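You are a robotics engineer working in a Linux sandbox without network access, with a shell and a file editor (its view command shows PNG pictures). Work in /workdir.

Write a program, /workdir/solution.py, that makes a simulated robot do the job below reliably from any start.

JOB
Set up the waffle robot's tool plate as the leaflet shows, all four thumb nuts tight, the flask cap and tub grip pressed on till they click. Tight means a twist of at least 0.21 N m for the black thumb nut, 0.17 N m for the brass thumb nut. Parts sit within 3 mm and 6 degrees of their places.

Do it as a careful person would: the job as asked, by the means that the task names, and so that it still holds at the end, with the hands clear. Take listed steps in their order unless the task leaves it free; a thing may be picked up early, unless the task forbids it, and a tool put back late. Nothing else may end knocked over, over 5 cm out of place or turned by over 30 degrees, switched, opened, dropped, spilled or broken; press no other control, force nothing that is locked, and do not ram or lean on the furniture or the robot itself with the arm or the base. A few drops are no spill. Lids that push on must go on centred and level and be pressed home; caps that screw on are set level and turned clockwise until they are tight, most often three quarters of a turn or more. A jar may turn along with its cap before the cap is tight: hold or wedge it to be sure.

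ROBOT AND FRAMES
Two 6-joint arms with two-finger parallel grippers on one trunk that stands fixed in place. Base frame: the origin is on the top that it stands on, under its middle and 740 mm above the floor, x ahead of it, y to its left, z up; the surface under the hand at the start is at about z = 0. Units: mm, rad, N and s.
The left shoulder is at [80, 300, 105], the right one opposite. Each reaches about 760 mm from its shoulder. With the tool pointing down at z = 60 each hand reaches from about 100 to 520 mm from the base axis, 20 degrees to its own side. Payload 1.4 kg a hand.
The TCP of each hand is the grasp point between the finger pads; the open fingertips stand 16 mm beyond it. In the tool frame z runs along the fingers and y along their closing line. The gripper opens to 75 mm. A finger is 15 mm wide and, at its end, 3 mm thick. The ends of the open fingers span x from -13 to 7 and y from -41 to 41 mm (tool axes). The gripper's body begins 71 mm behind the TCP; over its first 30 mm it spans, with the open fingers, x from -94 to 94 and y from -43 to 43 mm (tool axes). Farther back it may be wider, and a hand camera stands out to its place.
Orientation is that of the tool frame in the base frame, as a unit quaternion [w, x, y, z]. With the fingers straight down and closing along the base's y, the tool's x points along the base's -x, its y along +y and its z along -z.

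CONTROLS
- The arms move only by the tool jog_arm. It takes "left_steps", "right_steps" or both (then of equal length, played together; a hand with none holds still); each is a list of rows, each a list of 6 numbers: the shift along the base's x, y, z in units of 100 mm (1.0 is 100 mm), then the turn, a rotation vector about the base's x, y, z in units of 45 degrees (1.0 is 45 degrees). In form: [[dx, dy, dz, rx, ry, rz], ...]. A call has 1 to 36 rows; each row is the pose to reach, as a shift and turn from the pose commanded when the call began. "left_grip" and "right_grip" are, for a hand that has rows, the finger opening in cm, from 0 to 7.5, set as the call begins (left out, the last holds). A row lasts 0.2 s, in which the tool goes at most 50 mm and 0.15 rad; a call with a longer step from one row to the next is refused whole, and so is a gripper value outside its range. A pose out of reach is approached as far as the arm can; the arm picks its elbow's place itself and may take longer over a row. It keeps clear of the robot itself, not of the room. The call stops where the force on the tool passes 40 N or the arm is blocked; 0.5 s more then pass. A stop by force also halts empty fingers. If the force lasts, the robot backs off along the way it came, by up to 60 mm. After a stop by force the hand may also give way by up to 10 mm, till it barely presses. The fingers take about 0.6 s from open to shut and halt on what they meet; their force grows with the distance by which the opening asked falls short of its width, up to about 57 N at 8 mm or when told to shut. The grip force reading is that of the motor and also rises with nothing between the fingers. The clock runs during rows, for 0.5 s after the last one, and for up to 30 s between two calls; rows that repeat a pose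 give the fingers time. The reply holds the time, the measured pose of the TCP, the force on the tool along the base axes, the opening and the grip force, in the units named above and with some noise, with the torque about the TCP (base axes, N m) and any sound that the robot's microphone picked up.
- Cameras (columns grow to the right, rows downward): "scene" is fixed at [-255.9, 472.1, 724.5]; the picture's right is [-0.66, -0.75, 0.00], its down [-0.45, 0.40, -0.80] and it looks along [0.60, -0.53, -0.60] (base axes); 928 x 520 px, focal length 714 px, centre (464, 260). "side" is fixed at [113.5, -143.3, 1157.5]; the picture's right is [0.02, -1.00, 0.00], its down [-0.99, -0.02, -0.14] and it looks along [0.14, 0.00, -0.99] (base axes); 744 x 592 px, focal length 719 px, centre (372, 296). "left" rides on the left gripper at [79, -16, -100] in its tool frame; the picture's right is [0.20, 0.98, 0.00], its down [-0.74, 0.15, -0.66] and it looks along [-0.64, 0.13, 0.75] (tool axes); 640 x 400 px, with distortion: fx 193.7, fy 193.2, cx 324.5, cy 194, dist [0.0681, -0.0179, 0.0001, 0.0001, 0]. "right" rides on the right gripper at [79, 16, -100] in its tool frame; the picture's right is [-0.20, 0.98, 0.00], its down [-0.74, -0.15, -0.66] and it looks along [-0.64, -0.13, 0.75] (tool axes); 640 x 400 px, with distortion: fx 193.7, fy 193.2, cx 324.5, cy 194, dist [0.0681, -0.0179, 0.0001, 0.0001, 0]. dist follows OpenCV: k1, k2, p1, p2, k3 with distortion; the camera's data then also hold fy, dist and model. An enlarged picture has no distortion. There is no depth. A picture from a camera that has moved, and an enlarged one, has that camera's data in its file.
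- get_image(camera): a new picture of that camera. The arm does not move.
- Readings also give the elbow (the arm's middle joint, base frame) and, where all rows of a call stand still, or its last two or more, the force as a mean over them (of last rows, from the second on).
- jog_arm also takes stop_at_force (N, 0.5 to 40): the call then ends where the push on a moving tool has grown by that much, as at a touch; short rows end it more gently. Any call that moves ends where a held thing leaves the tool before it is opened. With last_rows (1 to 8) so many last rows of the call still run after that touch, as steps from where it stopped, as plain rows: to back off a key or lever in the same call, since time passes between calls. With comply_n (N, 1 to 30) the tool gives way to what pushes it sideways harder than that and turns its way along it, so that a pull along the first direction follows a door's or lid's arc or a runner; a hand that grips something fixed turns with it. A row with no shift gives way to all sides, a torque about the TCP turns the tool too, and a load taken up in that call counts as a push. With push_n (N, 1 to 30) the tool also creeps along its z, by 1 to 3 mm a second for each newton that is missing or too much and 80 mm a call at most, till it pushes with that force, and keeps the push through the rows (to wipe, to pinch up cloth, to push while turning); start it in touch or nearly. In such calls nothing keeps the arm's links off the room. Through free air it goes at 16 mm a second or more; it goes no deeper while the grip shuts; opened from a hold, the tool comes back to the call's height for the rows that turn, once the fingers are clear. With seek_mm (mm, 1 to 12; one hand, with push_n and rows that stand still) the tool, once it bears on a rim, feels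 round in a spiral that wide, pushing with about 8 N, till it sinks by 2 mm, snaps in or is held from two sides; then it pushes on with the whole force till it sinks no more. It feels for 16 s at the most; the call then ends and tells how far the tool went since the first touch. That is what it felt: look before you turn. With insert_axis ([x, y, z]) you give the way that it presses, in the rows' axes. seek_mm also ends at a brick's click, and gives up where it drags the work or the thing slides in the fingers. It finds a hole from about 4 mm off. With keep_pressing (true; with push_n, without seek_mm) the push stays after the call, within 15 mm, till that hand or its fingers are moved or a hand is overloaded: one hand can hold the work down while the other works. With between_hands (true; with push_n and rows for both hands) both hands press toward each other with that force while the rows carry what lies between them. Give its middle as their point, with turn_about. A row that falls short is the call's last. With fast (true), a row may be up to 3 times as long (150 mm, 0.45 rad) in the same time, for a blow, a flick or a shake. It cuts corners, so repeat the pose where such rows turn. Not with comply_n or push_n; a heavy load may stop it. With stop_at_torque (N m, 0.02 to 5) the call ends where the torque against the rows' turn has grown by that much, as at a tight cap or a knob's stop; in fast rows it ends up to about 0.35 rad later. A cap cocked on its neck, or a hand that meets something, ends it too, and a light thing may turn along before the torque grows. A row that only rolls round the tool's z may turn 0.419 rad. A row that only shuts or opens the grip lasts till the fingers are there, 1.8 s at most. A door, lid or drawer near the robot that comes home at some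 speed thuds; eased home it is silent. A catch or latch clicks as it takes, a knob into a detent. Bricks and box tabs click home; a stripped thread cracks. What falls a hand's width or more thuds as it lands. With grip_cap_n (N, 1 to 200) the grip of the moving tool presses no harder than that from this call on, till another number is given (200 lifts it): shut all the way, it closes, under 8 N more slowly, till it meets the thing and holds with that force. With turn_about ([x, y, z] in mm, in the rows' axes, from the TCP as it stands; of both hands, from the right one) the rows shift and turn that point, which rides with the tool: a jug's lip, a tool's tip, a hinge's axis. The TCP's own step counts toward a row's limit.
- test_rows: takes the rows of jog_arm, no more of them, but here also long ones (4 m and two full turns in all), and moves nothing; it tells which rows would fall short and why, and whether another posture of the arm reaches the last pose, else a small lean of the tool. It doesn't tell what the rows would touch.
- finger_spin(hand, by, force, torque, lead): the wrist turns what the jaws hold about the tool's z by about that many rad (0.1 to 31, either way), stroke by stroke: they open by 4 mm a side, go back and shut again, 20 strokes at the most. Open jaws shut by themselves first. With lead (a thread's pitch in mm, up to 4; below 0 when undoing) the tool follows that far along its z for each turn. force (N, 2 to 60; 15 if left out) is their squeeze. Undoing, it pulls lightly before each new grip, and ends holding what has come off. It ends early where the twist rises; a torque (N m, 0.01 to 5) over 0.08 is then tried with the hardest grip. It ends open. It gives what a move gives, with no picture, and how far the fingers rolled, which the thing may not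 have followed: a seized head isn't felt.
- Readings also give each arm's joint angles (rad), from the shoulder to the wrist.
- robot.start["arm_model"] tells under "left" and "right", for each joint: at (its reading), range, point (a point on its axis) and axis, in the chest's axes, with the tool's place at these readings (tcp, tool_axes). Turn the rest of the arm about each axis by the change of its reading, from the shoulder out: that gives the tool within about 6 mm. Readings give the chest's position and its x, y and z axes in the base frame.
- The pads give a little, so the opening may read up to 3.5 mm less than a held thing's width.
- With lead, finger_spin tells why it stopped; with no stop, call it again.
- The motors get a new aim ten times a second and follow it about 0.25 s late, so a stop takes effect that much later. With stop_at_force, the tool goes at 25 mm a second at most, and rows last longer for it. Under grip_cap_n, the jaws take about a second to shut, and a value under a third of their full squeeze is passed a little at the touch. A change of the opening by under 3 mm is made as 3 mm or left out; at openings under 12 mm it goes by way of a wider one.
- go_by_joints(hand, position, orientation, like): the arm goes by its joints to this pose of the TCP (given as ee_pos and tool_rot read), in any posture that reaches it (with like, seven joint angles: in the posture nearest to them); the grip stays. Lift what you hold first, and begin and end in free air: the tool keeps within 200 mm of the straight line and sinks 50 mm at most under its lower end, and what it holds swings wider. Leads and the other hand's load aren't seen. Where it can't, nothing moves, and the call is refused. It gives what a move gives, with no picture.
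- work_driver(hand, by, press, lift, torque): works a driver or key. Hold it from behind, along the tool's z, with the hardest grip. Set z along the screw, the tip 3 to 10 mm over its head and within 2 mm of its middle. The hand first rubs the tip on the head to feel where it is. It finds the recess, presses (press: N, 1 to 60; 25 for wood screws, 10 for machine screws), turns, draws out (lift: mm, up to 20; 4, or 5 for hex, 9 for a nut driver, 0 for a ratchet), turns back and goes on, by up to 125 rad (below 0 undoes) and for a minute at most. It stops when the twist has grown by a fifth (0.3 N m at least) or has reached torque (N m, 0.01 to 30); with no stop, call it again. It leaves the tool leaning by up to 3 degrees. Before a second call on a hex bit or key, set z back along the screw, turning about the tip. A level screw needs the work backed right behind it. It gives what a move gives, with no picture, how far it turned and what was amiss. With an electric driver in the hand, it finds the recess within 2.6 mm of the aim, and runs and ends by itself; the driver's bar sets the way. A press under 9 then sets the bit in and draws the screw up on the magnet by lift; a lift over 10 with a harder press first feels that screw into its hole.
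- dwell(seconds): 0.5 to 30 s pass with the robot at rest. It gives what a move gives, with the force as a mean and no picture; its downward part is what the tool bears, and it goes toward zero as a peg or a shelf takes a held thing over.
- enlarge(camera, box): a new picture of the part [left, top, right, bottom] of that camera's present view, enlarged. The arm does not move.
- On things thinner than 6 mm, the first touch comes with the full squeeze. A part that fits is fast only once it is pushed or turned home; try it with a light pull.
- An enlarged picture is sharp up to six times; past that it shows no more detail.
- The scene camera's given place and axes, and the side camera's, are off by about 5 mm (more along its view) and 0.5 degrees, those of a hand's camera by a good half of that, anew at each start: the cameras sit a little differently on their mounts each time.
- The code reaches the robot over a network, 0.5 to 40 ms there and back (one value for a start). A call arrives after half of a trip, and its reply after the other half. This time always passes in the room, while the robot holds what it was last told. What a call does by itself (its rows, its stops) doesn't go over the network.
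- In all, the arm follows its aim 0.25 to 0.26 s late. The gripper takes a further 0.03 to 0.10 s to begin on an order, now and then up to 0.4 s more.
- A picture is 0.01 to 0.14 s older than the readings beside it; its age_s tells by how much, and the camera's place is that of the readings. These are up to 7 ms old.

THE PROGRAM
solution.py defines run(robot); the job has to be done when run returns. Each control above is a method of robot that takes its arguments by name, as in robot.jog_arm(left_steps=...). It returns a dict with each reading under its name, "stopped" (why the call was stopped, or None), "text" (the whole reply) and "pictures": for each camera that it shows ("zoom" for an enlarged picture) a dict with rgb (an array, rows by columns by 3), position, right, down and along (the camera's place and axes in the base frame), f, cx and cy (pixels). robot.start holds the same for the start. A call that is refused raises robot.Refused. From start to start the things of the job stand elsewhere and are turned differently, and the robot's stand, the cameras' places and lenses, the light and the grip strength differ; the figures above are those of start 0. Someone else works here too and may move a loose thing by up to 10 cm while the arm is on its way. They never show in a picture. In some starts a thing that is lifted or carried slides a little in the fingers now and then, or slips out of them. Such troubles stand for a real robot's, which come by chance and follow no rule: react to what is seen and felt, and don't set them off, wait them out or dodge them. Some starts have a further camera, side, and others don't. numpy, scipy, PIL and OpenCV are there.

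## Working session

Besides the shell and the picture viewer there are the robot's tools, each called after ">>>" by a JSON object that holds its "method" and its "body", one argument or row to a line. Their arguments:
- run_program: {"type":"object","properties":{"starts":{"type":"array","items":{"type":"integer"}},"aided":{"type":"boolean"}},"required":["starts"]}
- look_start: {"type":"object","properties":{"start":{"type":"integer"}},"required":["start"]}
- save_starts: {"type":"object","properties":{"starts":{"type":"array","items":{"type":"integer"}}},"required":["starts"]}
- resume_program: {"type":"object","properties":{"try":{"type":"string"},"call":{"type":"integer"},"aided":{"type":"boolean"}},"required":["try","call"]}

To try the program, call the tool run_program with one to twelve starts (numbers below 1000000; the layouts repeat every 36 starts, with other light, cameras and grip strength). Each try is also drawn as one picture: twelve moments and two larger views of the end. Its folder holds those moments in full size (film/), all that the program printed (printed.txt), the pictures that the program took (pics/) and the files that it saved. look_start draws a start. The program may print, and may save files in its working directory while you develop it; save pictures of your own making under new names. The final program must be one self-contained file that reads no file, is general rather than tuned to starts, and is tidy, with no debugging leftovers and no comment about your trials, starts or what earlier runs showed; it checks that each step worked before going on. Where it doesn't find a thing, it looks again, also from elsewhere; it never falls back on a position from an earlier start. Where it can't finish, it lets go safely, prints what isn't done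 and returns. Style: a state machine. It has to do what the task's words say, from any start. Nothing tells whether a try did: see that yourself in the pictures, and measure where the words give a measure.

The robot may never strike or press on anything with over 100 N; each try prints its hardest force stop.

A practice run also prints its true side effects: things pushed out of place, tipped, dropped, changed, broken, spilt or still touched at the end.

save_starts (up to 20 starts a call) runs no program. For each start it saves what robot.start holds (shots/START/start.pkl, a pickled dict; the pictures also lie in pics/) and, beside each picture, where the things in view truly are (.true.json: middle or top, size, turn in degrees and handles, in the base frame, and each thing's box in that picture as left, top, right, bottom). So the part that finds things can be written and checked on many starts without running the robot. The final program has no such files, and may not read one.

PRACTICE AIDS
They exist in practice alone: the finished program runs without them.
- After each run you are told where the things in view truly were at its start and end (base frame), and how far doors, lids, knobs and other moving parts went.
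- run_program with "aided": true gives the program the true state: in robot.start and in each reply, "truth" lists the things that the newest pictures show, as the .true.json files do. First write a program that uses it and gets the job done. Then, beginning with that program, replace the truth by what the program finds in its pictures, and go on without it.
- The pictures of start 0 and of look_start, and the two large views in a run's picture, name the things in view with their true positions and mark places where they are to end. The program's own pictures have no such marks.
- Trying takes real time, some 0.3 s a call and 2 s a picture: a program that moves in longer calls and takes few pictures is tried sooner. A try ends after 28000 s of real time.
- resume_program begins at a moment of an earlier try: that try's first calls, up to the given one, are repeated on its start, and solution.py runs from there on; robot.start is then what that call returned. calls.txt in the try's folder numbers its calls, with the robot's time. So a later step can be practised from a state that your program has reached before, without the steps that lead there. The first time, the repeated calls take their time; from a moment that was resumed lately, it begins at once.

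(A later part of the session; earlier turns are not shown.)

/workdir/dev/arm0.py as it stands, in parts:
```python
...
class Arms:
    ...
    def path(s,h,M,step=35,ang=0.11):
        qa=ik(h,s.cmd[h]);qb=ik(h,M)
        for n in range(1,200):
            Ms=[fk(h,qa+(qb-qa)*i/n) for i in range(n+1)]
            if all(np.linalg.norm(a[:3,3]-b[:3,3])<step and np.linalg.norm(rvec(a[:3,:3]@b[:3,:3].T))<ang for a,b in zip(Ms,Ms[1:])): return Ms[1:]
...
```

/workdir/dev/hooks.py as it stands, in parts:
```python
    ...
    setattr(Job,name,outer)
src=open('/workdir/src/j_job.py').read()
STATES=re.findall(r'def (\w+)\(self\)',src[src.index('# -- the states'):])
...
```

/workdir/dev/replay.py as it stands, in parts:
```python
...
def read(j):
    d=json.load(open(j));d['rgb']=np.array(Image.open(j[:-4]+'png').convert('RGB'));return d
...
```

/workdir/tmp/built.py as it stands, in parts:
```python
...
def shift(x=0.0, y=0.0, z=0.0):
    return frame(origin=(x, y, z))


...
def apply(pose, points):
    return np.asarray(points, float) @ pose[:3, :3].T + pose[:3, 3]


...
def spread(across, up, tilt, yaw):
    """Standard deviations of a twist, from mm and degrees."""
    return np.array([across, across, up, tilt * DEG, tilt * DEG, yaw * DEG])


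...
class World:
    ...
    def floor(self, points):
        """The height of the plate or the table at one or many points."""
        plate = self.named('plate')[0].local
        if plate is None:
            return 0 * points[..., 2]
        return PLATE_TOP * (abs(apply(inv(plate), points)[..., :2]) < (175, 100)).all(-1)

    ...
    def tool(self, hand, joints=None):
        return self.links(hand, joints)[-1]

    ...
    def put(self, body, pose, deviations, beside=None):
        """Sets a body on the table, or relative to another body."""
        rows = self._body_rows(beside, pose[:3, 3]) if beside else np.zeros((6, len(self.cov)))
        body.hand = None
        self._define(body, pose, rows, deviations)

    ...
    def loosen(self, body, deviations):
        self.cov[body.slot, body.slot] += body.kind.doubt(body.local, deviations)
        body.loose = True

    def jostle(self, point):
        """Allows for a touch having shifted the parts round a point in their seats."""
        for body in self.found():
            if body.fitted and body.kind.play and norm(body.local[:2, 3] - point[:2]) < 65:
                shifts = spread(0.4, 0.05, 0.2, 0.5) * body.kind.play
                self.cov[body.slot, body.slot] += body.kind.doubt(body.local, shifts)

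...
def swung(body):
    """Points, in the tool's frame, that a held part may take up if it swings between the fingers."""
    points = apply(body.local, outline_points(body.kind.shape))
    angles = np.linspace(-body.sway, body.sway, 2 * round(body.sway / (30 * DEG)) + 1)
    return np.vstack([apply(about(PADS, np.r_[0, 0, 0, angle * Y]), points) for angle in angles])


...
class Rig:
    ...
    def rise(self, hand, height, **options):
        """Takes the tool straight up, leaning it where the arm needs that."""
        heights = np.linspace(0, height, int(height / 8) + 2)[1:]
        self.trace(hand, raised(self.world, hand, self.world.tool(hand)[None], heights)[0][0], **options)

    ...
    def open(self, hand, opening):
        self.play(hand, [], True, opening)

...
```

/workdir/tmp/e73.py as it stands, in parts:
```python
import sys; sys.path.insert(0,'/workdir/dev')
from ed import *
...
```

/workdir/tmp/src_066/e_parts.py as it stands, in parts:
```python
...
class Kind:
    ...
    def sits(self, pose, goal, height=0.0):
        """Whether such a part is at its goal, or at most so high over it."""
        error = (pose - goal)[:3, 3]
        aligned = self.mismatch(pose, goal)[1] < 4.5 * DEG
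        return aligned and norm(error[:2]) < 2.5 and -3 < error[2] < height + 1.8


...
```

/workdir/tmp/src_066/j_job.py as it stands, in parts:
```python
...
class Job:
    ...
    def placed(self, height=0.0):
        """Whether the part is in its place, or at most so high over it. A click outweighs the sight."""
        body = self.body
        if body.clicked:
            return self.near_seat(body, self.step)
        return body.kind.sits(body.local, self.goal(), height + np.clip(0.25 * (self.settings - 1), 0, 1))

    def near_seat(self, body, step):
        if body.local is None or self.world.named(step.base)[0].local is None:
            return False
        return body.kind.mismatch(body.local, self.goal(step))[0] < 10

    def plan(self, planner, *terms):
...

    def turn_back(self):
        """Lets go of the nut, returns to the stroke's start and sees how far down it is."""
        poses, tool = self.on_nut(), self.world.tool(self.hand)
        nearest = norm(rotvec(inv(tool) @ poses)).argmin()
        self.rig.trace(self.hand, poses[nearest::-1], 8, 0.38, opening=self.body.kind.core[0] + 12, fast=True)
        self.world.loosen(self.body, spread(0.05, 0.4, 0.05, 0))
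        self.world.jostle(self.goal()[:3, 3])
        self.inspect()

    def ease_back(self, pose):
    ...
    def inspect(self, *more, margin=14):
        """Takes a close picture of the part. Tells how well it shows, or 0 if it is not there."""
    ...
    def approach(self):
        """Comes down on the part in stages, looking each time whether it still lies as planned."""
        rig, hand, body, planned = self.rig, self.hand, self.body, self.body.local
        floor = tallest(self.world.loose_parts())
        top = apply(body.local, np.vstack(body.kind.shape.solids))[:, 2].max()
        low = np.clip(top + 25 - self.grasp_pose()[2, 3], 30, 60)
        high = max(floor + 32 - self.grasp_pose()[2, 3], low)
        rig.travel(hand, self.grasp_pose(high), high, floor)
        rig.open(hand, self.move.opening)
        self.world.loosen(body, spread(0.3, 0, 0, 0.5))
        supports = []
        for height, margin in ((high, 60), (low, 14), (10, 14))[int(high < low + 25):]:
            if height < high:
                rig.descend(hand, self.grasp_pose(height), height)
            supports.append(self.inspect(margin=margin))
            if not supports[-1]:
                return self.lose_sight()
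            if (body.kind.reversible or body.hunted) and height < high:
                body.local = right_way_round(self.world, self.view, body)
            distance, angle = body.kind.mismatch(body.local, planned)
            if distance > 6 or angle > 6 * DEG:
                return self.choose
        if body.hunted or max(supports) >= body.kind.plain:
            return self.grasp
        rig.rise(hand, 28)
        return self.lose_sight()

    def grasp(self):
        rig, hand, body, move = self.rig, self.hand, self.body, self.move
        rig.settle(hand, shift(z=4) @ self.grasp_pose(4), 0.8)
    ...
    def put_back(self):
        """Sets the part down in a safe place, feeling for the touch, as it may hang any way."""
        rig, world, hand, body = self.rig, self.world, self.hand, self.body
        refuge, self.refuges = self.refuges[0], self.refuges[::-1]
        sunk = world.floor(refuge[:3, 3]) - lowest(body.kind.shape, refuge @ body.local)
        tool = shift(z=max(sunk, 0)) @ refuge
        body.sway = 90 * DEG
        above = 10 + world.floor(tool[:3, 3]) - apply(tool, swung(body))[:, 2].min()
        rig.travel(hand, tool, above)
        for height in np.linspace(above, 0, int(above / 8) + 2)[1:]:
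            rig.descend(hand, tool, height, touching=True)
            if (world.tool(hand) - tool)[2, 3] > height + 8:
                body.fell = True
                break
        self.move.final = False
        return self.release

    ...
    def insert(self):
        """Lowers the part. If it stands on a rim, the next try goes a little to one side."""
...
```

View /workdir/tmp/o.jpg

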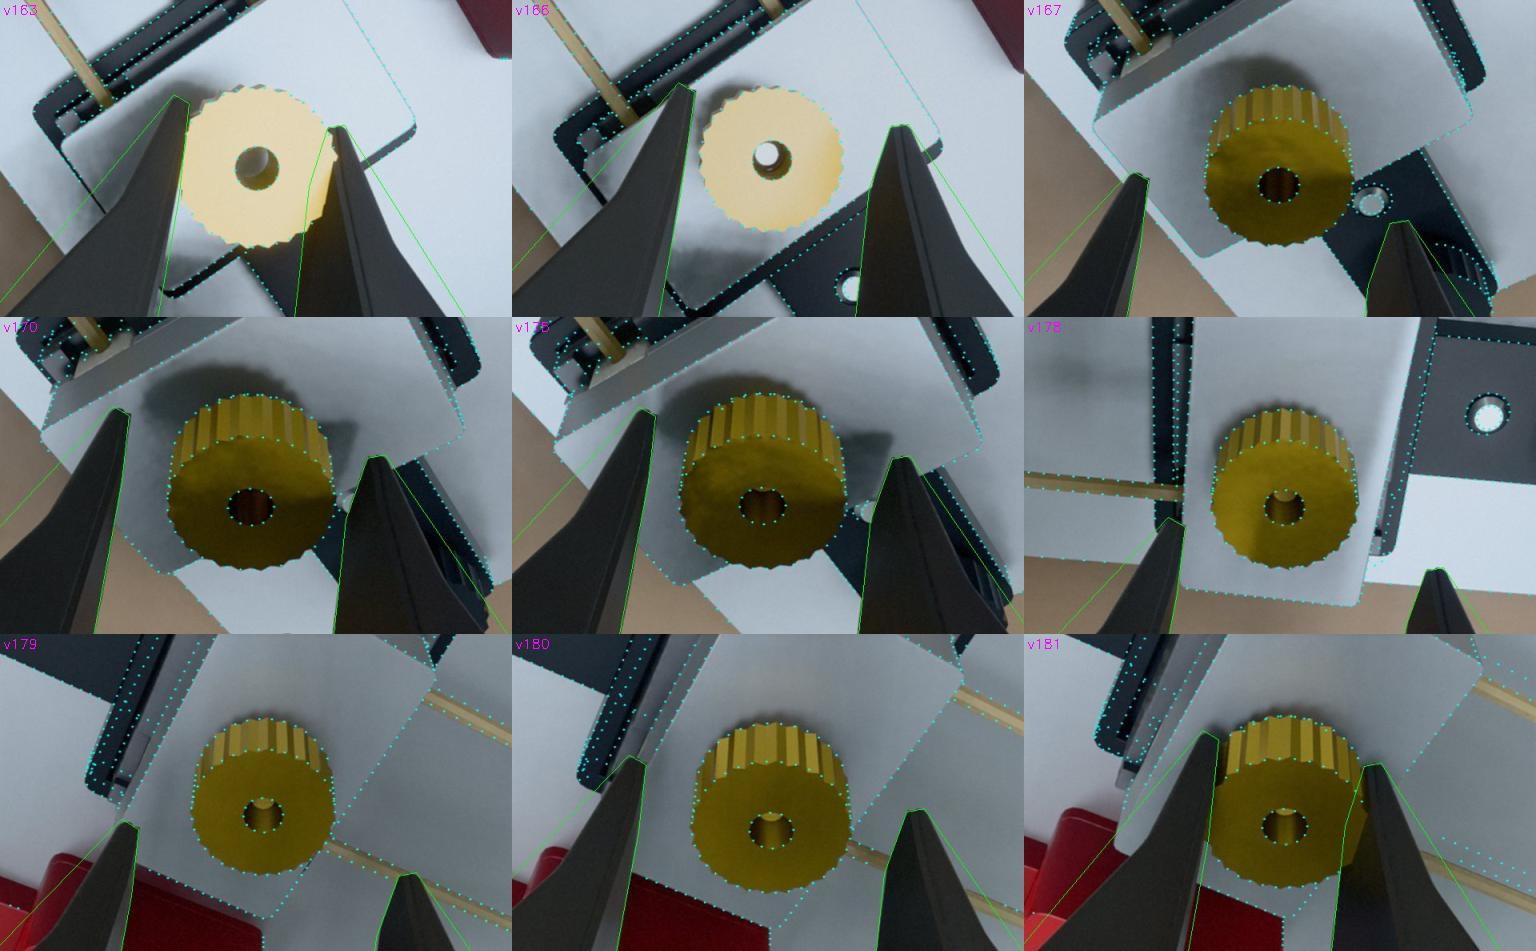

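```bash
cd /workdir && cat src/f_world.py
```

```text
from e_parts import *

# ------------------------------------------------------------------------------------- world
# The filter's state holds, for each arm, its joints' offset, slop, flex and play under load and a
# twist each for its base, its fingertips and its camera's mount; for each fixed camera a twist;
# and for each body a twist about its origin, in the axes of the table or of the hand holding it.

OFFSET, SLOP, BASE, TIP, MOUNT = (slice(6 * i, 6 * i + 6) for i in (0, 1, 4, 5, 6))
SLOP_SIZE = np.array([0.13, 0.05, 0.06, 0.08, 0.1, 0.1]) * DEG
SLOP_TRAVEL = np.array([2, 15, 15, 10, 3, 3]) * DEG
ARM_ERRORS = np.r_[np.full(6, 2.5 * DEG), SLOP_SIZE, np.array([0, 0.05, 0.07, 0.15, 0.15, 0]) * DEG,
                   np.array([0, 0, 0, 0.15, 0.15, 0.1]) * DEG, 6, 6, 6, 0.4 * DEG, 0.4 * DEG, 0,
                   0.5, 0.3, 0.7, np.full(3, 0.1 * DEG), 3, 2.5, 3.5, np.full(3, 0.25 * DEG)]
CAMERA_ERRORS = np.r_[6, 6, 6, np.full(3, 0.6 * DEG)]
PADS = 8 * Z  # where the fingers press on a part, in the tool's frame


def spread(across, up, tilt, yaw):
    """Standard deviations of a twist, from mm and degrees."""
    return np.array([across, across, up, tilt * DEG, tilt * DEG, yaw * DEG])


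@dataclass(eq=False)
class Body:
    kind: Kind
    slot: slice
    local: np.ndarray = None  # its pose on the table or in the hand; None while it is not found
    hand: str = None
    width: float = 0.0  # of the place where it is held
    sway: float = 0.0  # how far it may have swung about the fingers' closing line
    misses: int = 0  # pictures in a row that should have shown it and did not
    loose: bool = False  # it may have moved since it was last seen
    merit: float = 0.0  # how convincing its best sighting was
    sure: bool = False  # a second picture has borne it out
    fitted: bool = False
    pinned: bool = False  # it is fitted and cannot leave its place
    clicked: bool = False  # it was heard to snap home
    doubted: bool = False  # it seems to be in its place, but what lies on it says otherwise
    hunted: bool = False  # a search from several sides has put it where it is
    lead: np.ndarray = None  # the pose near which to look for it when it has gone missing
    clue: float = 0.0  # how much speaks for that pose, if it is a guess from a survey
    fell: bool = False  # it went missing from some height, so it may have turned over


class World:
    """What is known of the bodies' poses and of the robot's errors."""

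    def __init__(self, fixed_cameras, joints):
        sizes = [ARM_ERRORS] * 2 + [CAMERA_ERRORS] * len(fixed_cameras)
        ends = np.cumsum([len(size) for size in sizes]).tolist()
        self.slots = {name: slice(start, end)
                      for name, start, end in zip([*SIDES, *fixed_cameras], [0] + ends, ends)}
        kinds = [kind for kind in KINDS.values() for _ in range(kind.count)]
        self.bodies = [Body(kind, slice(ends[-1] + 6 * i, ends[-1] + 6 * i + 6))
                       for i, kind in enumerate(kinds)]
        self.fingers = {hand: Body(OPEN_FINGERS, slice(-6, None), np.eye(4), hand) for hand in SIDES}
        self.errors = np.zeros(ends[-1])
        self.cov = np.diag(np.r_[np.concatenate(sizes), np.zeros(6 * len(kinds) + 6)] ** 2)
        self.joints = dict(joints)
        self.shunned = []  # hands, and poses that they could not get to

    def named(self, name):
        return [body for body in self.bodies if body.kind.name == name]

    def found(self):
        return [body for body in self.bodies if body.local is not None]

    def missing(self):
        return [body for body in self.bodies if body.local is None]

    def loose_parts(self):
        return [body for body in self.bodies if not body.kind.fixed and not body.fitted]

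    def floor(self, points):
        """The height of the plate or the table at one or many points."""
        plate = self.named('plate')[0].local
        if plate is None:
            return 0 * points[..., 2]
        return PLATE_TOP * (abs(apply(inv(plate), points)[..., :2]) < (175, 100)).all(-1)

    def settled(self, kind, pose):
        """The nearest pose in which a part lies on the table or on the plate."""
        level = kind.levelled(pose)
        return shift(z=self.floor(apply(pose, kind.shape.middle)) - lowest(kind.shape, level)) @ level

    def follow(self, hand, joints):
        """Takes new joint readings; the slop of a joint that has moved is partly forgotten."""
        kept = np.exp(-abs(joints - self.joints[hand]) / SLOP_TRAVEL)
        index = np.arange(len(self.cov))[self.slots[hand]][SLOP]
        self.errors[index] *= kept
        self.cov[index] *= kept[:, None]
        self.cov[:, index] *= kept
        self.cov[index, index] += (1 - kept ** 2) * SLOP_SIZE ** 2
        self.joints[hand] = joints

    def joint_errors(self, hand, joints):
        errors = self.errors[self.slots[hand]]
        torques = gravity_torques(link_frames(hand, joints + errors[OFFSET]))
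        loads = np.array([np.ones(6), np.ones(6), torques, np.tanh(torques / 0.05)])
        return (errors[:24].reshape(4, 6) * loads).sum(0), loads

    def base(self, hand):
        return about(shoulder(hand), self.errors[self.slots[hand]][BASE])

    def tip(self, hand):
        return nudged(np.eye(4), self.errors[self.slots[hand]][TIP])

    def mount(self, hand):
        return nudged(camera_mount(hand), self.errors[self.slots[hand]][MOUNT])

    def links(self, hand, joints=None):
        """The true frames of an arm's links and tool."""
        joints = self.joints[hand] if joints is None else joints
        frames = self.base(hand) @ link_frames(hand, joints + self.joint_errors(hand, joints)[0])
        frames[-1] = frames[-1] @ self.tip(hand)
        return frames

    def tool(self, hand, joints=None):
        return self.links(hand, joints)[-1]

    def solve(self, hand, poses):
        """The joint readings for true tool poses, roughly, and their distance from the limits."""
        offsets = self.errors[self.slots[hand]][OFFSET]
        return solve_joints(hand, inv(self.base(hand)) @ poses @ inv(self.tip(hand)), offsets)

    def readings_for(self, hand, pose):
        """The joint readings at which the tool truly has this pose."""
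        joints = self.solve(hand, pose)[0]
        offsets = self.errors[self.slots[hand]][OFFSET]
        return joints + offsets - self.joint_errors(hand, joints)[0]

    def _tool_rows(self, hand, joints, point):
        """How the state moves a point that rides with the tool."""
        frames = self.links(hand, joints)
        axes = np.einsum('jab,jb->ja', frames[:6, :3, :3], JOINT_AXES)
        by_joint = np.c_[np.cross(axes, point - frames[:6, :3, 3]), axes].T
        rows = np.zeros((6, len(self.cov)))
        own = rows[:, self.slots[hand]]
        own[:, :24] = np.hstack([by_joint * load for load in self.joint_errors(hand, joints)[1]])
        own[:, BASE] = lever(point - shoulder(hand))
        own[:, TIP] = lever(point - frames[-1, :3, 3]) @ both(frames[-1])
        return frames[-1], rows

    def _camera_rows(self, view, point):
        if view.camera not in SIDES:
            pose = nudged(view.given, self.errors[self.slots[view.camera]])
            rows = np.zeros((6, len(self.cov)))
            rows[:, self.slots[view.camera]] = lever(point - pose[:3, 3])
            return pose, rows
        tool, rows = self._tool_rows(view.camera, view.joints, point)
        pose = tool @ self.mount(view.camera)
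        rows[:, self.slots[view.camera]][:, MOUNT] = lever(point - pose[:3, 3]) @ both(tool)
        return pose, rows

    def _body_rows(self, body, point):
        tool, rows = np.eye(4), np.zeros((6, len(self.cov)))
        if body.hand:
            tool, rows = self._tool_rows(body.hand, self.joints[body.hand], point)
        rows[:, body.slot] = lever(point - apply(tool, body.local[:3, 3])) @ both(tool)
        return rows

    def pose(self, body):
        return self.tool(body.hand) @ body.local if body.hand else body.local

    def aim(self, view):
        """Gives a view the best estimate of its camera's pose."""
        view.pose = self._camera_rows(view, np.zeros(3))[0]

    def table_doubt(self, view, point):
        """How uncertain the table's height and slope at a point are, as a camera sees them."""
        rows = self._camera_rows(view, point)[1] * np.array([0, 0, 1, 1, 1, 0])[:, None]
        return rows @ self.cov @ rows.T

    def _define(self, body, local, rows, deviations):
        """Gives a body a new pose that depends on the state as the rows say."""
        shared = rows @ self.cov
        own = shared @ rows.T + body.kind.doubt(local, deviations)
        self.cov[body.slot], self.cov[:, body.slot] = shared, shared.T
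        self.cov[body.slot, body.slot] = own
        body.local, body.misses, body.loose, body.hunted = local, 0, True, False

    def put(self, body, pose, deviations, beside=None):
        """Sets a body on the table, or relative to another body."""
        rows = self._body_rows(beside, pose[:3, 3]) if beside else np.zeros((6, len(self.cov)))
        body.hand = None
        self._define(body, pose, rows, deviations)

    def take(self, body, hand, pose, deviations):
        """Makes a body, which is at this pose, ride with a hand."""
        tool, tool_rows = self._tool_rows(hand, self.joints[hand], pose[:3, 3])
        rows = both(tool).T @ (self._body_rows(body, pose[:3, 3]) - tool_rows)
        body.hand, body.sway = hand, 30 * DEG
        body.fell = body.clicked = body.doubted = False
        self._define(body, inv(tool) @ pose, rows, deviations)

    def loosen(self, body, deviations):
        self.cov[body.slot, body.slot] += body.kind.doubt(body.local, deviations)
        body.loose = True

    def jostle(self, point):
        """Allows for a touch having shifted the parts round a point in their seats."""
        for body in self.found():
            if body.fitted and body.kind.play and norm(body.local[:2, 3] - point[:2]) < 65:
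                shifts = spread(0.4, 0.05, 0.2, 0.5) * body.kind.play
                self.cov[body.slot, body.slot] += body.kind.doubt(body.local, shifts)

    def forget(self, body):
        body.lead, body.clue = self.pose(body), 0.0
        body.fell |= body.hand is not None or lowest(body.kind.shape, body.lead) > PLATE_TOP + 2
        body.local = body.hand = None
        body.fitted = body.pinned = False

    def _correct(self, change):
        self.errors += change[:len(self.errors)]
        for body in self.found():
            body.local = nudged(body.local, change[body.slot])

    def _sight_rows(self, view, body):
        """A body's pose, and how the state moves its middle relative to a camera."""
        pose = self.pose(body)
        middle = apply(pose, body.kind.shape.middle)
        view.pose, camera_rows = self._camera_rows(view, middle)
        return pose, middle, self._body_rows(body, middle) - camera_rows

    def _absorb(self, view, body, fit, gate):
        """Updates the state with a fit, unless the surprise is beyond the gate."""
        shape, (pose, middle, rows) = body.kind.shape, self._sight_rows(view, body)
        seen = inv(view.pose) @ fit.motion @ pose @ shift(*shape.middle)
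        sight = middle - view.eye
        bias = np.diag(np.r_[np.full(3, 0.08), np.full(3, 0.12 / shape.radius)] ** 2)
        bias[:3, :3] += np.outer(sight, sight) * (0.15 / shape.radius) ** 2
        bias *= 1 + 3 / view.scale_at(middle) ** 2
        damping = np.linalg.inv(np.eye(6) + fit.information @ bias)
        information, pull = damping @ fit.information, damping @ fit.pull
        total = np.zeros(len(self.cov))
        for attempt in range(3):
            gap = twist_between(pose @ shift(*shape.middle), view.pose @ seen) + rows @ total
            wanted = pull + information @ gap
            shared = self.cov @ rows.T
            expected = rows @ shared
            gain = np.linalg.inv(np.eye(6) + information @ expected)
            if attempt == 0:
                answer = gain @ wanted
                rest = gap - expected @ answer
                surprise = answer @ expected @ answer + rest @ information @ rest + 2 * rest @ pull
                if surprise > gate:
                    return False
            change = shared @ gain @ wanted - total
            self._correct(change)
            total += change
            pose, middle, rows = self._sight_rows(view, body)
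            if abs(change[:len(self.errors)]).max() < 0.5:
                break
        self.cov -= shared @ gain @ information @ shared.T
        self.cov = (self.cov + self.cov.T) / 2
        body.misses, body.loose = 0, False
        return True

    def shown_edges(self, view, body, motion=UPRIGHT):
        """The edges of a body that a view shows, or would show after a motion."""
        others = [(other.kind.shape, self.pose(other)) for other in self.found() if other is not body]
        return moved(visible_edges(view, body.kind.shape, motion @ self.pose(body), others), inv(motion))

    def _register(self, view, body, edges, widen):
        """The common motion of the edges of bodies at rest. A surprising one means slop in the arm."""
        _, middle, rows = self._sight_rows(view, body)
        cov = rows @ self.cov @ rows.T
        broad = widen * cov + np.diag(spread(1.2, 0.8, 0.2, 0.2) ** 2)
        fit = refine(view, edges, middle, broad, search(view, edges, middle, broad), (1.5, 1.0))
        twist = twist_between(shift(*middle), fit.motion @ shift(*middle))
        cov += np.diag(spread(0.2, 0.3, 0.2, 0.2) ** 2)
        surprise = twist @ np.linalg.solve(np.eye(6) + fit.information @ cov, fit.information @ twist)
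        if view.camera in SIDES and fit.support > 0.7 and surprise > 12:
            index = np.arange(len(self.cov))[self.slots[view.camera]][SLOP]
            self.cov[index, index] += (2.5 * SLOP_SIZE) ** 2
        return fit.motion if fit.support > 0.6 else None

    def _measure_all(self, view, edges, settled, widen=1):
        """Fits the bodies that have these edges, beginning with those at rest."""
        first, supports, together = {body: self.pose(body) for body in edges}, {}, None
        if settled:
            together = self._register(view, settled[0], np.vstack([edges[body] for body in settled]), widen)
        for body in settled + [body for body in edges if body not in settled]:
            now = moved(edges[body], self.pose(body) @ inv(first[body]))
            supports[body] = self._measure(view, body, now, together if body in settled else None)
            if supports[body] >= body.kind.support:
                together = None
        return supports

    def _vagueness(self, view, body, edges):
        """How uncertain (mm) it is where a view shows a body's edges."""
        _, middle, rows = self._sight_rows(view, body)
        return edge_spread(view, edges, middle, rows @ self.cov @ rows.T) / view.scale_at(middle)

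    def observe(self, view):
        """Refines everything with a picture. Tells how well it showed each body in it.

        One poor fit can mislead a camera whose place is still vague. That is undone and tried anew.
        """
        self.aim(view)
        edges = {body: self.shown_edges(view, body) for body in self.found() if body.kind.core}
        order = sorted(edges, key=lambda body: (body.loose, body.hand is not None, -len(edges[body])))
        edges = {body: edges[body] for body in order if len(edges[body]) >= 20}
        settled = [body for body in edges if not body.loose and not body.hand]
        if len(settled) < 3 or self._vagueness(view, settled[0], edges[settled[0]]) < 10:
            return self._measure_all(view, edges, settled)
        errors, cov, bodies = self.errors.copy(), self.cov.copy(), [copy.copy(body) for body in self.bodies]
        for lead, widen in enumerate((1, 2, 4, 1.4, 3)):
            supports = self._measure_all(view, edges, settled[lead:] + settled[:lead], widen)
            if np.median([supports[body] for body in settled]) > 0.65:
                return supports
            self.errors, self.cov = errors.copy(), cov.copy()
            for body, before in zip(self.bodies, bodies):
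                vars(body).update(vars(before))
        self.aim(view)
        return {}

    def measure(self, view, body, motion=None):
        """Refines everything with one body, which may be known to be seen after a motion."""
        edges = self.shown_edges(view, body)
        return self._measure(view, body, edges, motion) if len(edges) >= 20 else 0.0

    def observe_fingers(self, view):
        """Learns how a camera sits on its hand from the open fingers' outline."""
        body = self.fingers[view.camera]
        pose = self._sight_rows(view, body)[0]
        edges = moved(body.kind.shape.creases[:, :6], pose)
        support = self._measure(view, body, edges[view.shows(edges[:, :3])], None)
        return support >= body.kind.support

    def _jolt(self, body):
        """The covariance of a sudden move: a slide between the fingers, or a push."""
        if body.hand:
            arm = lever(body.local[:3, 3] - PADS)
            return arm @ body.kind.doubt(body.local, np.r_[3.5, 0.8, 3.5, 2 * DEG, 8 * DEG, 2 * DEG]) @ arm.T
        lying = lowest(body.kind.shape, body.local) < self.floor(body.local[:3, 3]) + 1.5
        return body.kind.doubt(body.local, spread(3, 0.5, 0.5, 4) if lying else spread(2.5, 2, 2.5, 4))

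    def _measure(self, view, body, edges, motion):
        """Fits one body. If it is not where it should be, looks whether it has moved a little."""
        (pose, middle, rows), kind = self._sight_rows(view, body), body.kind
        cov = rows @ self.cov @ rows.T + kind.doubt(pose, spread(0.2, 0.2, 0.1, 0.1))
        if motion is None:
            start = search(view, edges, middle, cov)
        else:
            start = twist_between(shift(*middle), motion @ shift(*middle))
        fit = refine(view, edges, middle, cov, start)
        shown = len(edges) / len(kind.shape.edges(apply(inv(pose), view.eye))[0])
        steady = kind.fixed or body.pinned or len(edges) < 40 or shown < 0.3
        clear = steady or fit.support > kind.support + 0.35
        if clear and fit.support >= kind.support and self._absorb(view, body, fit, 30):
            return fit.support
        if not steady:
            jolt = self._jolt(body)
            cov += rows[:, body.slot] @ jolt @ rows[:, body.slot].T
            start = search(view, edges, middle, cov)
            again = refine(view, edges, middle, cov, start)
            edges = self.shown_edges(view, body, again.motion)
            if len(edges) >= 20:
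                again = refine(view, edges, middle, cov, start)
            if not clear and fit.support >= max(kind.support, again.support - 0.1):
                if self._absorb(view, body, fit, 30):
                    return fit.support
            if again.support >= max(kind.support + 0.1, fit.support - 0.02):
                self.cov[body.slot, body.slot] += jolt
                if self._absorb(view, body, again, 60):
                    return again.support
        body.misses += shown > 0.6 and view.scale_at(middle) > 0.7
        return min(fit.support, kind.support - 0.01)
```

```bash
cd /workdir && awk -F'[[|]' '$2>=526 && $2<=556 || $2>=618 && $2<=632' runs/066_start235/log.txt | grep -v test_rows | cut -c1-260 | sed "s/jog_ar //; s/stops so far.*N t/t/" | head -90; grep -n "class Step" -A48 src/e_parts.py; grep -n "def sits" -B2 -A16 src/*.py
```

```text
[528|977s] APPROACH brass left w24+14 tilt -19 skew 0,-10 at [140 318 0] -> [173 164 0]
[529|980s]     l 16 [-153.5 -48.5 48.7]  -> [155.6 324.4 129.3] F [5 -1 3] M [0.32 0.66 0.18] gap 41.4 0.1   t740
[529|980s]       at [3.7 1.2 0.5]
[530|980s]     l 1 [0.0 0.0 0.0] {'left_grip': 3.8} -> [155.9 324.0 129.2] F [6 -0 4] M [0.39 0.98 0.34] gap 38.4 0.2   t741
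[531|981s]   view 141 left plate 0.96 brass 0.99
[532|984s]     l 11 [-5.9 -5.3 -69.6]  -> [152.3 322.2 59.6] F [3 0 4] M [-0.04 0.20 0.09] gap 38.2 0.0   t744
[532|984s]       at [3.3 1.1 0.3]
[533|984s]   view 142 left brass 0.95
[534|985s]     l 2 [-4.6 -1.3 -20.1]  -> [152.2 322.1 59.6] F [3 -1 4] M [-0.05 0.17 0.09] gap 38.2 0.1  left hand out of reach, approached as far as the arm can: row 1 (row 1: the arm would meet the robot's body; short by 10.0 mm and 0.035 rad) t745
[535|985s]     l 1 [-2.1 -0.9 4.7]  -> [152.1 322.4 59.6] F [-0 1 -1] M [-0.04 0.14 0.01] gap 38.2 0.1  left hand out of reach, approached as far as the arm can: row 1 (row 1: the arm would meet the robot's body; short by 4.0 mm and 0.017 rad) t745
[535|985s]       at [-0.2 0.4 -0.3]
[535|985s]       at [4.8 2.0 20.4]
[535|985s] !! Blocked
[535|985s] BACK_OFF 
[536|986s]     l 4 [-3.6 -1.0 31.0]  -> [152.1 322.4 59.6] F [-0 1 -0] M [-0.03 0.08 0.02] gap 38.2 0.0  left hand out of reach, approached as far as the arm can: row 1 (row 1: the arm would meet the robot's body; short by 9.0 mm and 0.017 rad) t746
[536|986s]       at [0.1 -0.2 -30.1]
[543|991s]   view 143 left dock 0.85 plate 0.89 nut 0.77 clamp 0.76 body 0.94 brass 0.95
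[543|991s] CHOOSE brass nut try 1 missing []
[545|994s] SEARCH 
[546|995s]     l 30 [44.4 212.0 242.7]  -> [152.1 322.2 59.6] F [0 1 0] M [0.02 0.09 0.03] gap 38.2 0.1  left hand out of reach, approached as far as the arm can: row 1 (row 1: the arm would meet the robot's body; short by 12.0 mm and 0.017 rad) t749
[547|996s]     l 1 [-2.4 -0.4 1.1]  -> [152.1 322.2 59.6] F [-0 0 -0] M [-0.02 0.05 0.02] gap 38.2 0.1   t750
[547|996s]       at [-0.0 -0.2 -0.2]
[547|996s]       at [-45.4 -216.0 -244.3]
[547|996s] !! Blocked
[547|996s] BACK_OFF 
[548|997s]     l 4 [0.2 0.0 30.2]  -> [149.6 319.9 89.2] F [1 -0 -2] M [0.01 -0.09 -0.06] gap 38.4 0.1   t751
[548|997s]       at [-2.3 -2.5 -0.5]
[555|1002s]   view 144 left dock 0.83 plate 0.89 clamp 0.82 nut 0.77 body 0.90
[555|1002s] CHOOSE brass nut try 2 missing []
[555|1003s] SEARCH 
[556|1008s]     l 30 [47.7 215.9 213.7]  -> [192.8 535.1 304.1] F [-1 -3 -5] M [-0.05 0.03 0.00] gap 38.4 0.1   t759
[556|1008s]       at [-4.7 -3.1 0.2]
[618|1159s]   view 151 left holder 0.96 plate 0.92 dock 0.80 cradle 0.99 clamp 1.00 body 0.82 nut 0.93 nut 0.90 nut 0.70 skewer 0.89 skewer 0.87
[618|1166s]       hunt brass 86 poses -> [135.4 336.6 0.3][0 0 12] 0.80 82 True 7s
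[618|1166s] CHOOSE brass nut try 4 missing []
[620|1172s] APPROACH brass left w24+14 tilt -29 skew 0,10 at [135 337 0] -> [235 -25 0]
[621|1175s]     l 16 [-135.1 -60.8 -128.2]  -> [132.6 336.3 122.1] F [-3 -0 -0] M [-0.06 -0.03 -0.03] gap 10.3 0.1  t892
[621|1175s]       at [-0.7 6.0 1.1]
[622|1175s]     l 1 [0.0 0.0 0.0] {'left_grip': 3.8} -> [132.3 336.3 122.1] F [-2 0 -0] M [-0.05 -0.01 -0.03] gap 38.4 0.0  t893
[623|1176s]   view 152 left dock 0.79 nut 0.78 plate 0.91 nut 0.85 holder 0.95 brass 0.97
[624|1177s]     l 10 [-0.5 -0.5 -65.0]  -> [132.8 336.2 121.4] F [-1 -0 2] M [-0.04 0.02 -0.01] gap 38.4 0.0  left hand out of reach, approached as far as the arm can: row 1 (row 1: the arm would meet the robot's body; short by 7.0 mm and 0.122 rad) | s
[625|1177s]     l 1 [-0.9 -2.1 1.4]  -> [132.5 336.3 121.4] F [-1 0 -2] M [-0.05 0.01 -0.04] gap 38.4 0.1  t895
[625|1177s]       at [-0.1 0.2 -0.7]
[625|1177s]       at [-1.6 1.6 62.9]
[625|1177s] !! Blocked
[625|1177s] BACK_OFF 
[626|1179s]     l 6 [4.7 -3.1 24.2]  -> [137.3 335.0 140.5] F [2 -1 -2] M [0.04 0.02 0.02] gap 38.4 0.2  left hand out of reach, approached as far as the arm can: row 6 (row 6: joint 4 at its end (1 is at the shoulder); short by 3.0 mm and 0.0 rad) | st
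[626|1179s]       at [1.2 1.5 -6.3]
[631|1184s]   view 153 left holder 0.96 dock 0.77 plate 0.92 clamp 0.89 body 0.86 nut 0.81 nut 0.84 cap 0.95 brass 0.97 skewer 0.76 skewer 0.84
[631|1184s] CHOOSE brass nut try 5 missing []
161:class Step:
162-    """One part's place in the leaflet."""
163-    label: str
164-    part: str
165-    base: str  # the part that it sits on
166-    seat: tuple  # where it ends, in that part's frame
167-    travel: float  # how far above its seat it first meets anything
168-    bearing: float = 0.0  # how far above its seat it comes to rest by its own weight
169-    lead: float = 0.0  # the pitch of a nut's thread
170-    twist: float = 0.0  # at which a nut is tight (N m)
171-    clicks: bool = False
172-    heel: float = 0.0  # how far behind its origin the end lies that is to go in first
173-    pins: tuple = ()  # the fitted parts that cannot leave their places once it is done
174-
175-
176-def leaflet_steps():
177-    names = {'cradle': 'tub cradle', 'holder': 'flask holder', 'dock': 'fork dock'}
178-    for part, name in names.items():
179-        seat = (STUD_X[part], STUD_Y - HOLE_Y[part], PLATE_TOP)
180-        yield Step(name, part, 'plate', seat, 22, pins=(part,))
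181-    for part, name in names.items():
182-        seat = (STUD_X[part], STUD_Y, 22)
183-        yield Step(f'black nut of the {name}', 'nut', 'plate', seat, 12, 7, 1.25, 0.21, pins=('nut',))
184-    yield Step('fork body', 'body', 'dock', (0, 0, 4), 8)
185-    yield Step('left skewer', 'skewer', 'body', (-19, 0, 10), 6, heel=18)
186-    yield Step('right skewer', 'skewer', 'body', (19, 0, 10), 6, heel=18)
187-    yield Step('fork clamp', 'clamp', 'body', (0, 0, 19.5), 25.5, pins=('skewer',))
188-    yield Step('brass nut', 'brass', 'body', (0, 0, 35.5), 9.5, 5.5, 1.0, 0.17, pins=('clamp', 'brass'))
189-    yield Step('batter tub', 'tub', 'cradle', (0, 0, 4), 12)
190-    yield Step('flask', 'flask', 'holder', (0, 0, 4), 32)
191-    yield Step('tub grip', 'grip', 'tub', (0, 50, 36), 10, 4, clicks=True)
192-    yield Step('flask cap', 'cap', 'flask', (0, 0, 79.5), 12.5, 3.5, clicks=True)
193-    yield Step('oil brush', 'brush', 'plate', (*TUBE, 16), 48)
194-    yield Step('pull block', 'pull', 'plate', (*PULL_PINS, PLATE_TOP), 14)
195-
196-
197-STEPS = list(leaflet_steps())
src/e_parts.py-97-        return edges * (support - 0.6 * self.plain)
src/e_parts.py-98-
src/e_parts.py:99:    def sits(self, pose, goal, height=0.0):
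src/e_parts.py-100-        """Whether such a part is at its goal, or at most so high over it."""
src/e_parts.py-101-        error = (pose - goal)[:3, 3]
src/e_parts.py-102-        aligned = self.mismatch(pose, goal)[1] < 4.5 * DEG
src/e_parts.py-103-        return aligned and norm(error[:2]) < 2.5 and -3 < error[2] < height + 1.8
src/e_parts.py-104-
src/e_parts.py-105-
src/e_parts.py-106-def tab_pinch(kind):
src/e_parts.py-107-    return Pinch((0, HOLE_Y[kind] + 11, 6), X, 30, 4)
src/e_parts.py-108-
src/e_parts.py-109-
src/e_parts.py-110-OVER = ((X, 90), (X, 180))
src/e_parts.py-111-KINDS = {kind.name: kind for kind in (
src/e_parts.py-112-    Kind('plate', plate_shape(), 'grey', (350, 200, 0, 12), fixed=True),
src/e_parts.py-113-    Kind('leaflet', leaflet_shape(), fixed=True),
src/e_parts.py-114-    Kind('stand', stand_shape(), 'grey', (46, 46, 0, 52), folds=4, fixed=True),
src/e_parts.py-115-    Kind('cradle', mount_shape('cradle'), 'blue', (58, 130, 0, 16),
```

```bash
cd /workdir && cat > tmp/e74.py <<'EOF'
import sys; sys.path.insert(0,'/workdir/dev')
from ed import *
import inspect
J='/workdir/src/j_job.py'
s=open(J).read()
def rep(a,b):
    global s
    assert s.count(a)==1,(s.count(a),a)
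    s=s.replace(a,b)
rep('''        """Whether the part is in its place, or at most so high over it. A click outweighs the sight."""
        body = self.body
        if body.clicked:
            return self.near_seat(body, self.step)
        return body.kind.sits(body.local, self.goal(), height + np.clip(0.25 * (self.settings - 1), 0, 1))
''','''        """Whether the part is in its place, or at most so high over it.

        A click outweighs the sight, and a nut that has gone down its thread can only be centred on it.
        """
        body, step, goal = self.body, self.step, self.goal()
        if body.clicked:
            return self.near_seat(body, step)
        if step.lead and self.near_seat(body, step) and (body.local - goal)[2, 3] < step.bearing - 2:
            goal[:2, 3] = body.local[:2, 3]
        return body.kind.sits(body.local, goal, height + np.clip(0.25 * (self.settings - 1), 0, 1))
''')
rep('''    def turn_back(self):
        """Lets go of the nut, returns to the stroke's start and sees how far down it is."""
''','''    def see_nut(self):
        """Looks how far down its stud the nut is, and whether it has shifted what it sits on."""
        goal = self.goal()
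        self.world.jostle(goal[:3, 3])
        on_stud = shift(z=(self.body.local - goal)[2, 3]) @ goal
        self.world.put(self.body, on_stud, spread(0.2, 0.5, 0.1, 0), self.base)
        self.inspect()

    def turn_back(self):
        """Lets go of the nut and returns to the stroke's start."""
''')
rep('''        self.world.loosen(self.body, spread(0.05, 0.4, 0.05, 0))
        self.world.jostle(self.goal()[:3, 3])
        self.inspect()
''','''        self.see_nut()
''')
rep('''        rig.rise(hand, 28)
        self.world.jostle(self.goal()[:3, 3])
        self.inspect()
        return self.check
''','''        rig.rise(hand, 28)
        self.see_nut()
        return self.check
''')
rep('''        above = 10 + world.floor(tool[:3, 3]) - apply(tool, swung(body))[:, 2].min()
''','''        above = 10 + max(world.floor(tool[:3, 3]) - apply(tool, swung(body))[:, 2].min(), 0)
''')
open(J,'w').write(s)
EOF
python3 tmp/e74.py && python3 dev/build.py && python3 tmp/unused.py; awk 'length>110' tmp/built.py; sed -n 1,104p src/e_parts.py; sed -n 111,160p src/e_parts.py
```

```text
/workdir/tmp/built.py 3090 lines
unused: []
dups []
from d_views import *

# ------------------------------------------------------------------------------------- parts

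UPRIGHT = np.eye(4)


def lowest(shape, pose):
    return apply(pose, np.vstack(shape.solids))[:, 2].min()


@dataclass
class Pinch:
    """A place where two faces of a part can be taken between the fingers."""
    centre: tuple
    axis: np.ndarray
    width: float
    depth: float  # how far the fingertips best reach beyond the centre
    cost: float = 0.0


@dataclass(eq=False)
class Kind:
    name: str
    shape: Shape
    colour: str = 'grey'
    core: tuple = ()  # width, length, bottom and top of the plain piece by which it is spotted
    pinches: tuple = ()
    count: int = 1
    folds: int = 1  # how many times it looks the same in a turn; 0 if it is round
    fixed: bool = False
    support: float = 0.5  # the share of its edges that a picture must show
    squeeze: float = 200.0  # the most that the fingers may press on it (N)
    play: float = 0.0  # how far it can shift in its seat
    reversible: bool = False  # it looks much the same turned end for end
    plain: float = 0.75  # the share of its edges that a close picture usually shows at least
    tips: tuple = ((X, 0),)  # the ways it may lie on the table, the usual one first
    tumbles: tuple = ()  # further ways in which it may lie after a fall

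    def doubt(self, pose, deviations):
        """The covariance of a twist of such a part. A round one's turn about its axis is left out."""
        root = np.diag(deviations)
        if not self.folds:
            root[3:] -= 0.99 * np.outer(pose[:3, 2], pose[:3, 2]) @ root[3:]
        return root @ root.T

    @cached_property
    def rests(self):
        tipped = [turn(axis, degrees * DEG) for axis, degrees in self.tips + self.tumbles]
        return [shift(z=-lowest(self.shape, each)) @ each for each in tipped]

    @cached_property
    def symmetries(self):
        count = self.folds or 24
        return np.array([turn(Z, 2 * np.pi * i / count) for i in range(count)])

    @cached_property
    def stances(self):
        """Each of its rests in each of its symmetries."""
        return np.concatenate([rest @ self.symmetries for rest in self.rests])

    def stance_index(self, pose):
        return (self.stances[:, 2, :3] @ pose[2, :3]).argmax()

    def upright(self, pose):
        """The direction that would be straight up if a part at this pose did not lean."""
        return pose[:3, :3] @ self.stances[self.stance_index(pose), 2, :3]

    def levelled(self, pose):
        up = self.upright(pose)
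        lean = unit(np.cross(up, Z)) * np.arccos(min(up[2], 1))
        return about(apply(pose, self.shape.middle), np.r_[0, 0, 0, lean]) @ pose

    def reversals(self, pose):
        """The poses in which such a part is turned end for end in the same place."""
        turned = [pose @ about(Z * np.mean(self.core[2:]), np.r_[0, 0, 0, np.pi * axis])
                  for axis in ((X, Y, Z) if self.folds == 1 else (Y,))]
        overturns = any(rest[2, 2] < -0.9 for rest in self.rests)
        return [each for each in turned if each[2, 2] > -0.7 or overturns]

    def rest_index(self, pose):
        """In which of its ways such a part lies."""
        return next((i for i, rest in enumerate(self.rests) if self.same_side_up(pose, rest)), 0)

    def same_side_up(self, pose, other):
        return ((pose @ self.symmetries)[:, 2, :3] @ other[2, :3]).max() > 0.8

    def mismatch(self, pose, other):
        """How far apart two poses of such a part are: their middles, and their turn."""
        turns = norm(rotvec(pose[:3, :3].T @ (other @ self.symmetries)[:, :3, :3]))
        if not self.folds:
            turns = np.arccos(np.clip(pose[:3, 2] @ other[:3, 2], -1, 1))
        return norm(apply(pose, self.shape.middle) - apply(other, self.shape.middle)), turns.min()

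    def evidence(self, edges, support):
        """How much it speaks for such a part if this share of so many edges is seen."""
        return edges * (support - 0.6 * self.plain)

    def sits(self, pose, goal, height=0.0):
        """Whether such a part is at its goal, or at most so high over it."""
        error = (pose - goal)[:3, 3]
        aligned = self.mismatch(pose, goal)[1] < 4.5 * DEG
        return aligned and norm(error[:2]) < 2.5 and -3 < error[2] < height + 1.8

KINDS = {kind.name: kind for kind in (
    Kind('plate', plate_shape(), 'grey', (350, 200, 0, 12), fixed=True),
    Kind('leaflet', leaflet_shape(), fixed=True),
    Kind('stand', stand_shape(), 'grey', (46, 46, 0, 52), folds=4, fixed=True),
    Kind('cradle', mount_shape('cradle'), 'blue', (58, 130, 0, 16),
         (Pinch((0, -45, 9), X, 58, 6), Pinch((0, -10, 9), X, 58, 6, 1),
          Pinch((0, 40, 9), X, 58, 6, 4), tab_pinch('cradle'))),
    Kind('holder', mount_shape('holder'), 'red', (58, 58, 0, 36),
         (tab_pinch('holder'), Pinch((0, -5, 22), X, 58, 10, 0.5), Pinch((0, 0, 24), Y, 58, 9, 2))),
    Kind('dock', mount_shape('dock'), 'black', (70, 54, 0, 12),
         (tab_pinch('dock'), Pinch((25, 0, 7), Y, 54, 4, 3), Pinch((-25, 0, 7), Y, 54, 4, 3)),
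         plain=0.6),
    Kind('nut', nut_shape(28, 19, 8.7), 'black', (28, 28, 5, 16),
         (Pinch((0, 0, 10.5), X, 28, 7), Pinch((0, 0, 8), X, 28, 4, 3)),
         count=3, folds=0, support=0.45, plain=0.65, tumbles=OVER),
    Kind('body', fork_body_shape(), 'grey', (60, 44, 0, 16),
         (Pinch((0, 0, 13), X, 60, 3.5), Pinch((0, 0, 13), Y, 44, 3.5), Pinch((0, 0, 8), X, 60, 5),
          Pinch((0, 0, 8), Y, 44, 5)), folds=2, play=1, tumbles=((X, 90), (Y, 90))),
    Kind('skewer', skewer_shape(), 'white', (12, 36, 0, 12),
         (Pinch((0, 0, 9.5), X, 12, 2), Pinch((0, 9, 9.5), X, 12, 2),
          Pinch((0, -9, 9.5), X, 12, 2, 0.5), Pinch((0, 0, 7), X, 12, 4),
          Pinch((0, -15, 7), X, 12, 4, 3)), count=2, play=1),
    Kind('clamp', clamp_shape(), 'grey', (60, 36, 0, 16),
         (Pinch((0, 0, 9), X, 60, 6), Pinch((0, 0, 9), Y, 36, 6)), folds=2, play=1,
         tumbles=(*OVER, (Y, 90))),
    Kind('brass', nut_shape(24, 18, 6.6), 'yellow', (24, 24, 5, 16),
         (Pinch((0, 0, 10.5), X, 24, 7), Pinch((0, 0, 8), X, 24, 4, 3)), folds=0, tumbles=OVER),
    Kind('tub', tub_shape(), 'white', (50, 122, 0, 36),
         (Pinch((0, 10, 30), X, 50, 12), Pinch((0, 47, 26), X, 50, 10),
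          Pinch((0, -30, 30), X, 50, 12, 2), Pinch((0, 48, 28), Y, 26, 6, 4)),
         support=0.45, plain=0.6, play=1),
    Kind('flask', flask_shape(), 'white', (46, 46, 14, 26), (Pinch((0, 0, 68), X, 21, 12),),
         folds=0, support=0.45, plain=0.65, play=1.3, tumbles=((X, 101),)),
    Kind('grip', grip_shape(), 'grey', (32, 22, 0, 27),
         (Pinch((0, 0, 13.5), X, 32, 8), Pinch((0, 0, 13.5), X, 32, 2, 1),
          Pinch((0, 0, 13.5), Y, 22, 8), Pinch((0, 0, 13.5), Z, 27, 6, 1)),
         folds=2, reversible=True, plain=0.7, play=1, tips=((X, 90), (X, 0)), tumbles=((X, 180), (Y, 90))),
    Kind('cap', cap_shape(), 'yellow', (29, 29, 0, 18),
         (Pinch((0, 0, 10), X, 29, 7), Pinch((0, 0, 7), X, 29, 5, 3)), folds=0, play=1.3, tumbles=OVER),
    Kind('brush', brush_shape(), 'green', (30, 30, 48, 72),
         (Pinch((0, 0, 61), X, 30, 9), Pinch((0, 0, 56), X, 30, 6, 3)), folds=0, tumbles=((X, 88), (X, 180))),
    Kind('pull', pull_shape(), 'corded', (51, 37, 0, 32),
         (Pinch((0, 0, 18), Y, 37, 11), Pinch((0, 0, 18), X, 51, 11), Pinch((0, 0, 24), Y, 37, 9, 3),
          Pinch((0, 0, 24), X, 51, 9, 3), Pinch((0, 0, 16), Z, 31.5, 9, 1)),
         folds=2, support=0.45, plain=0.7, tumbles=(*OVER, (Y, 90))),
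)}
OPEN_FINGERS = Kind('fingers', open_fingers_shape(), fixed=True, support=0.6)


@dataclass(eq=False)
```

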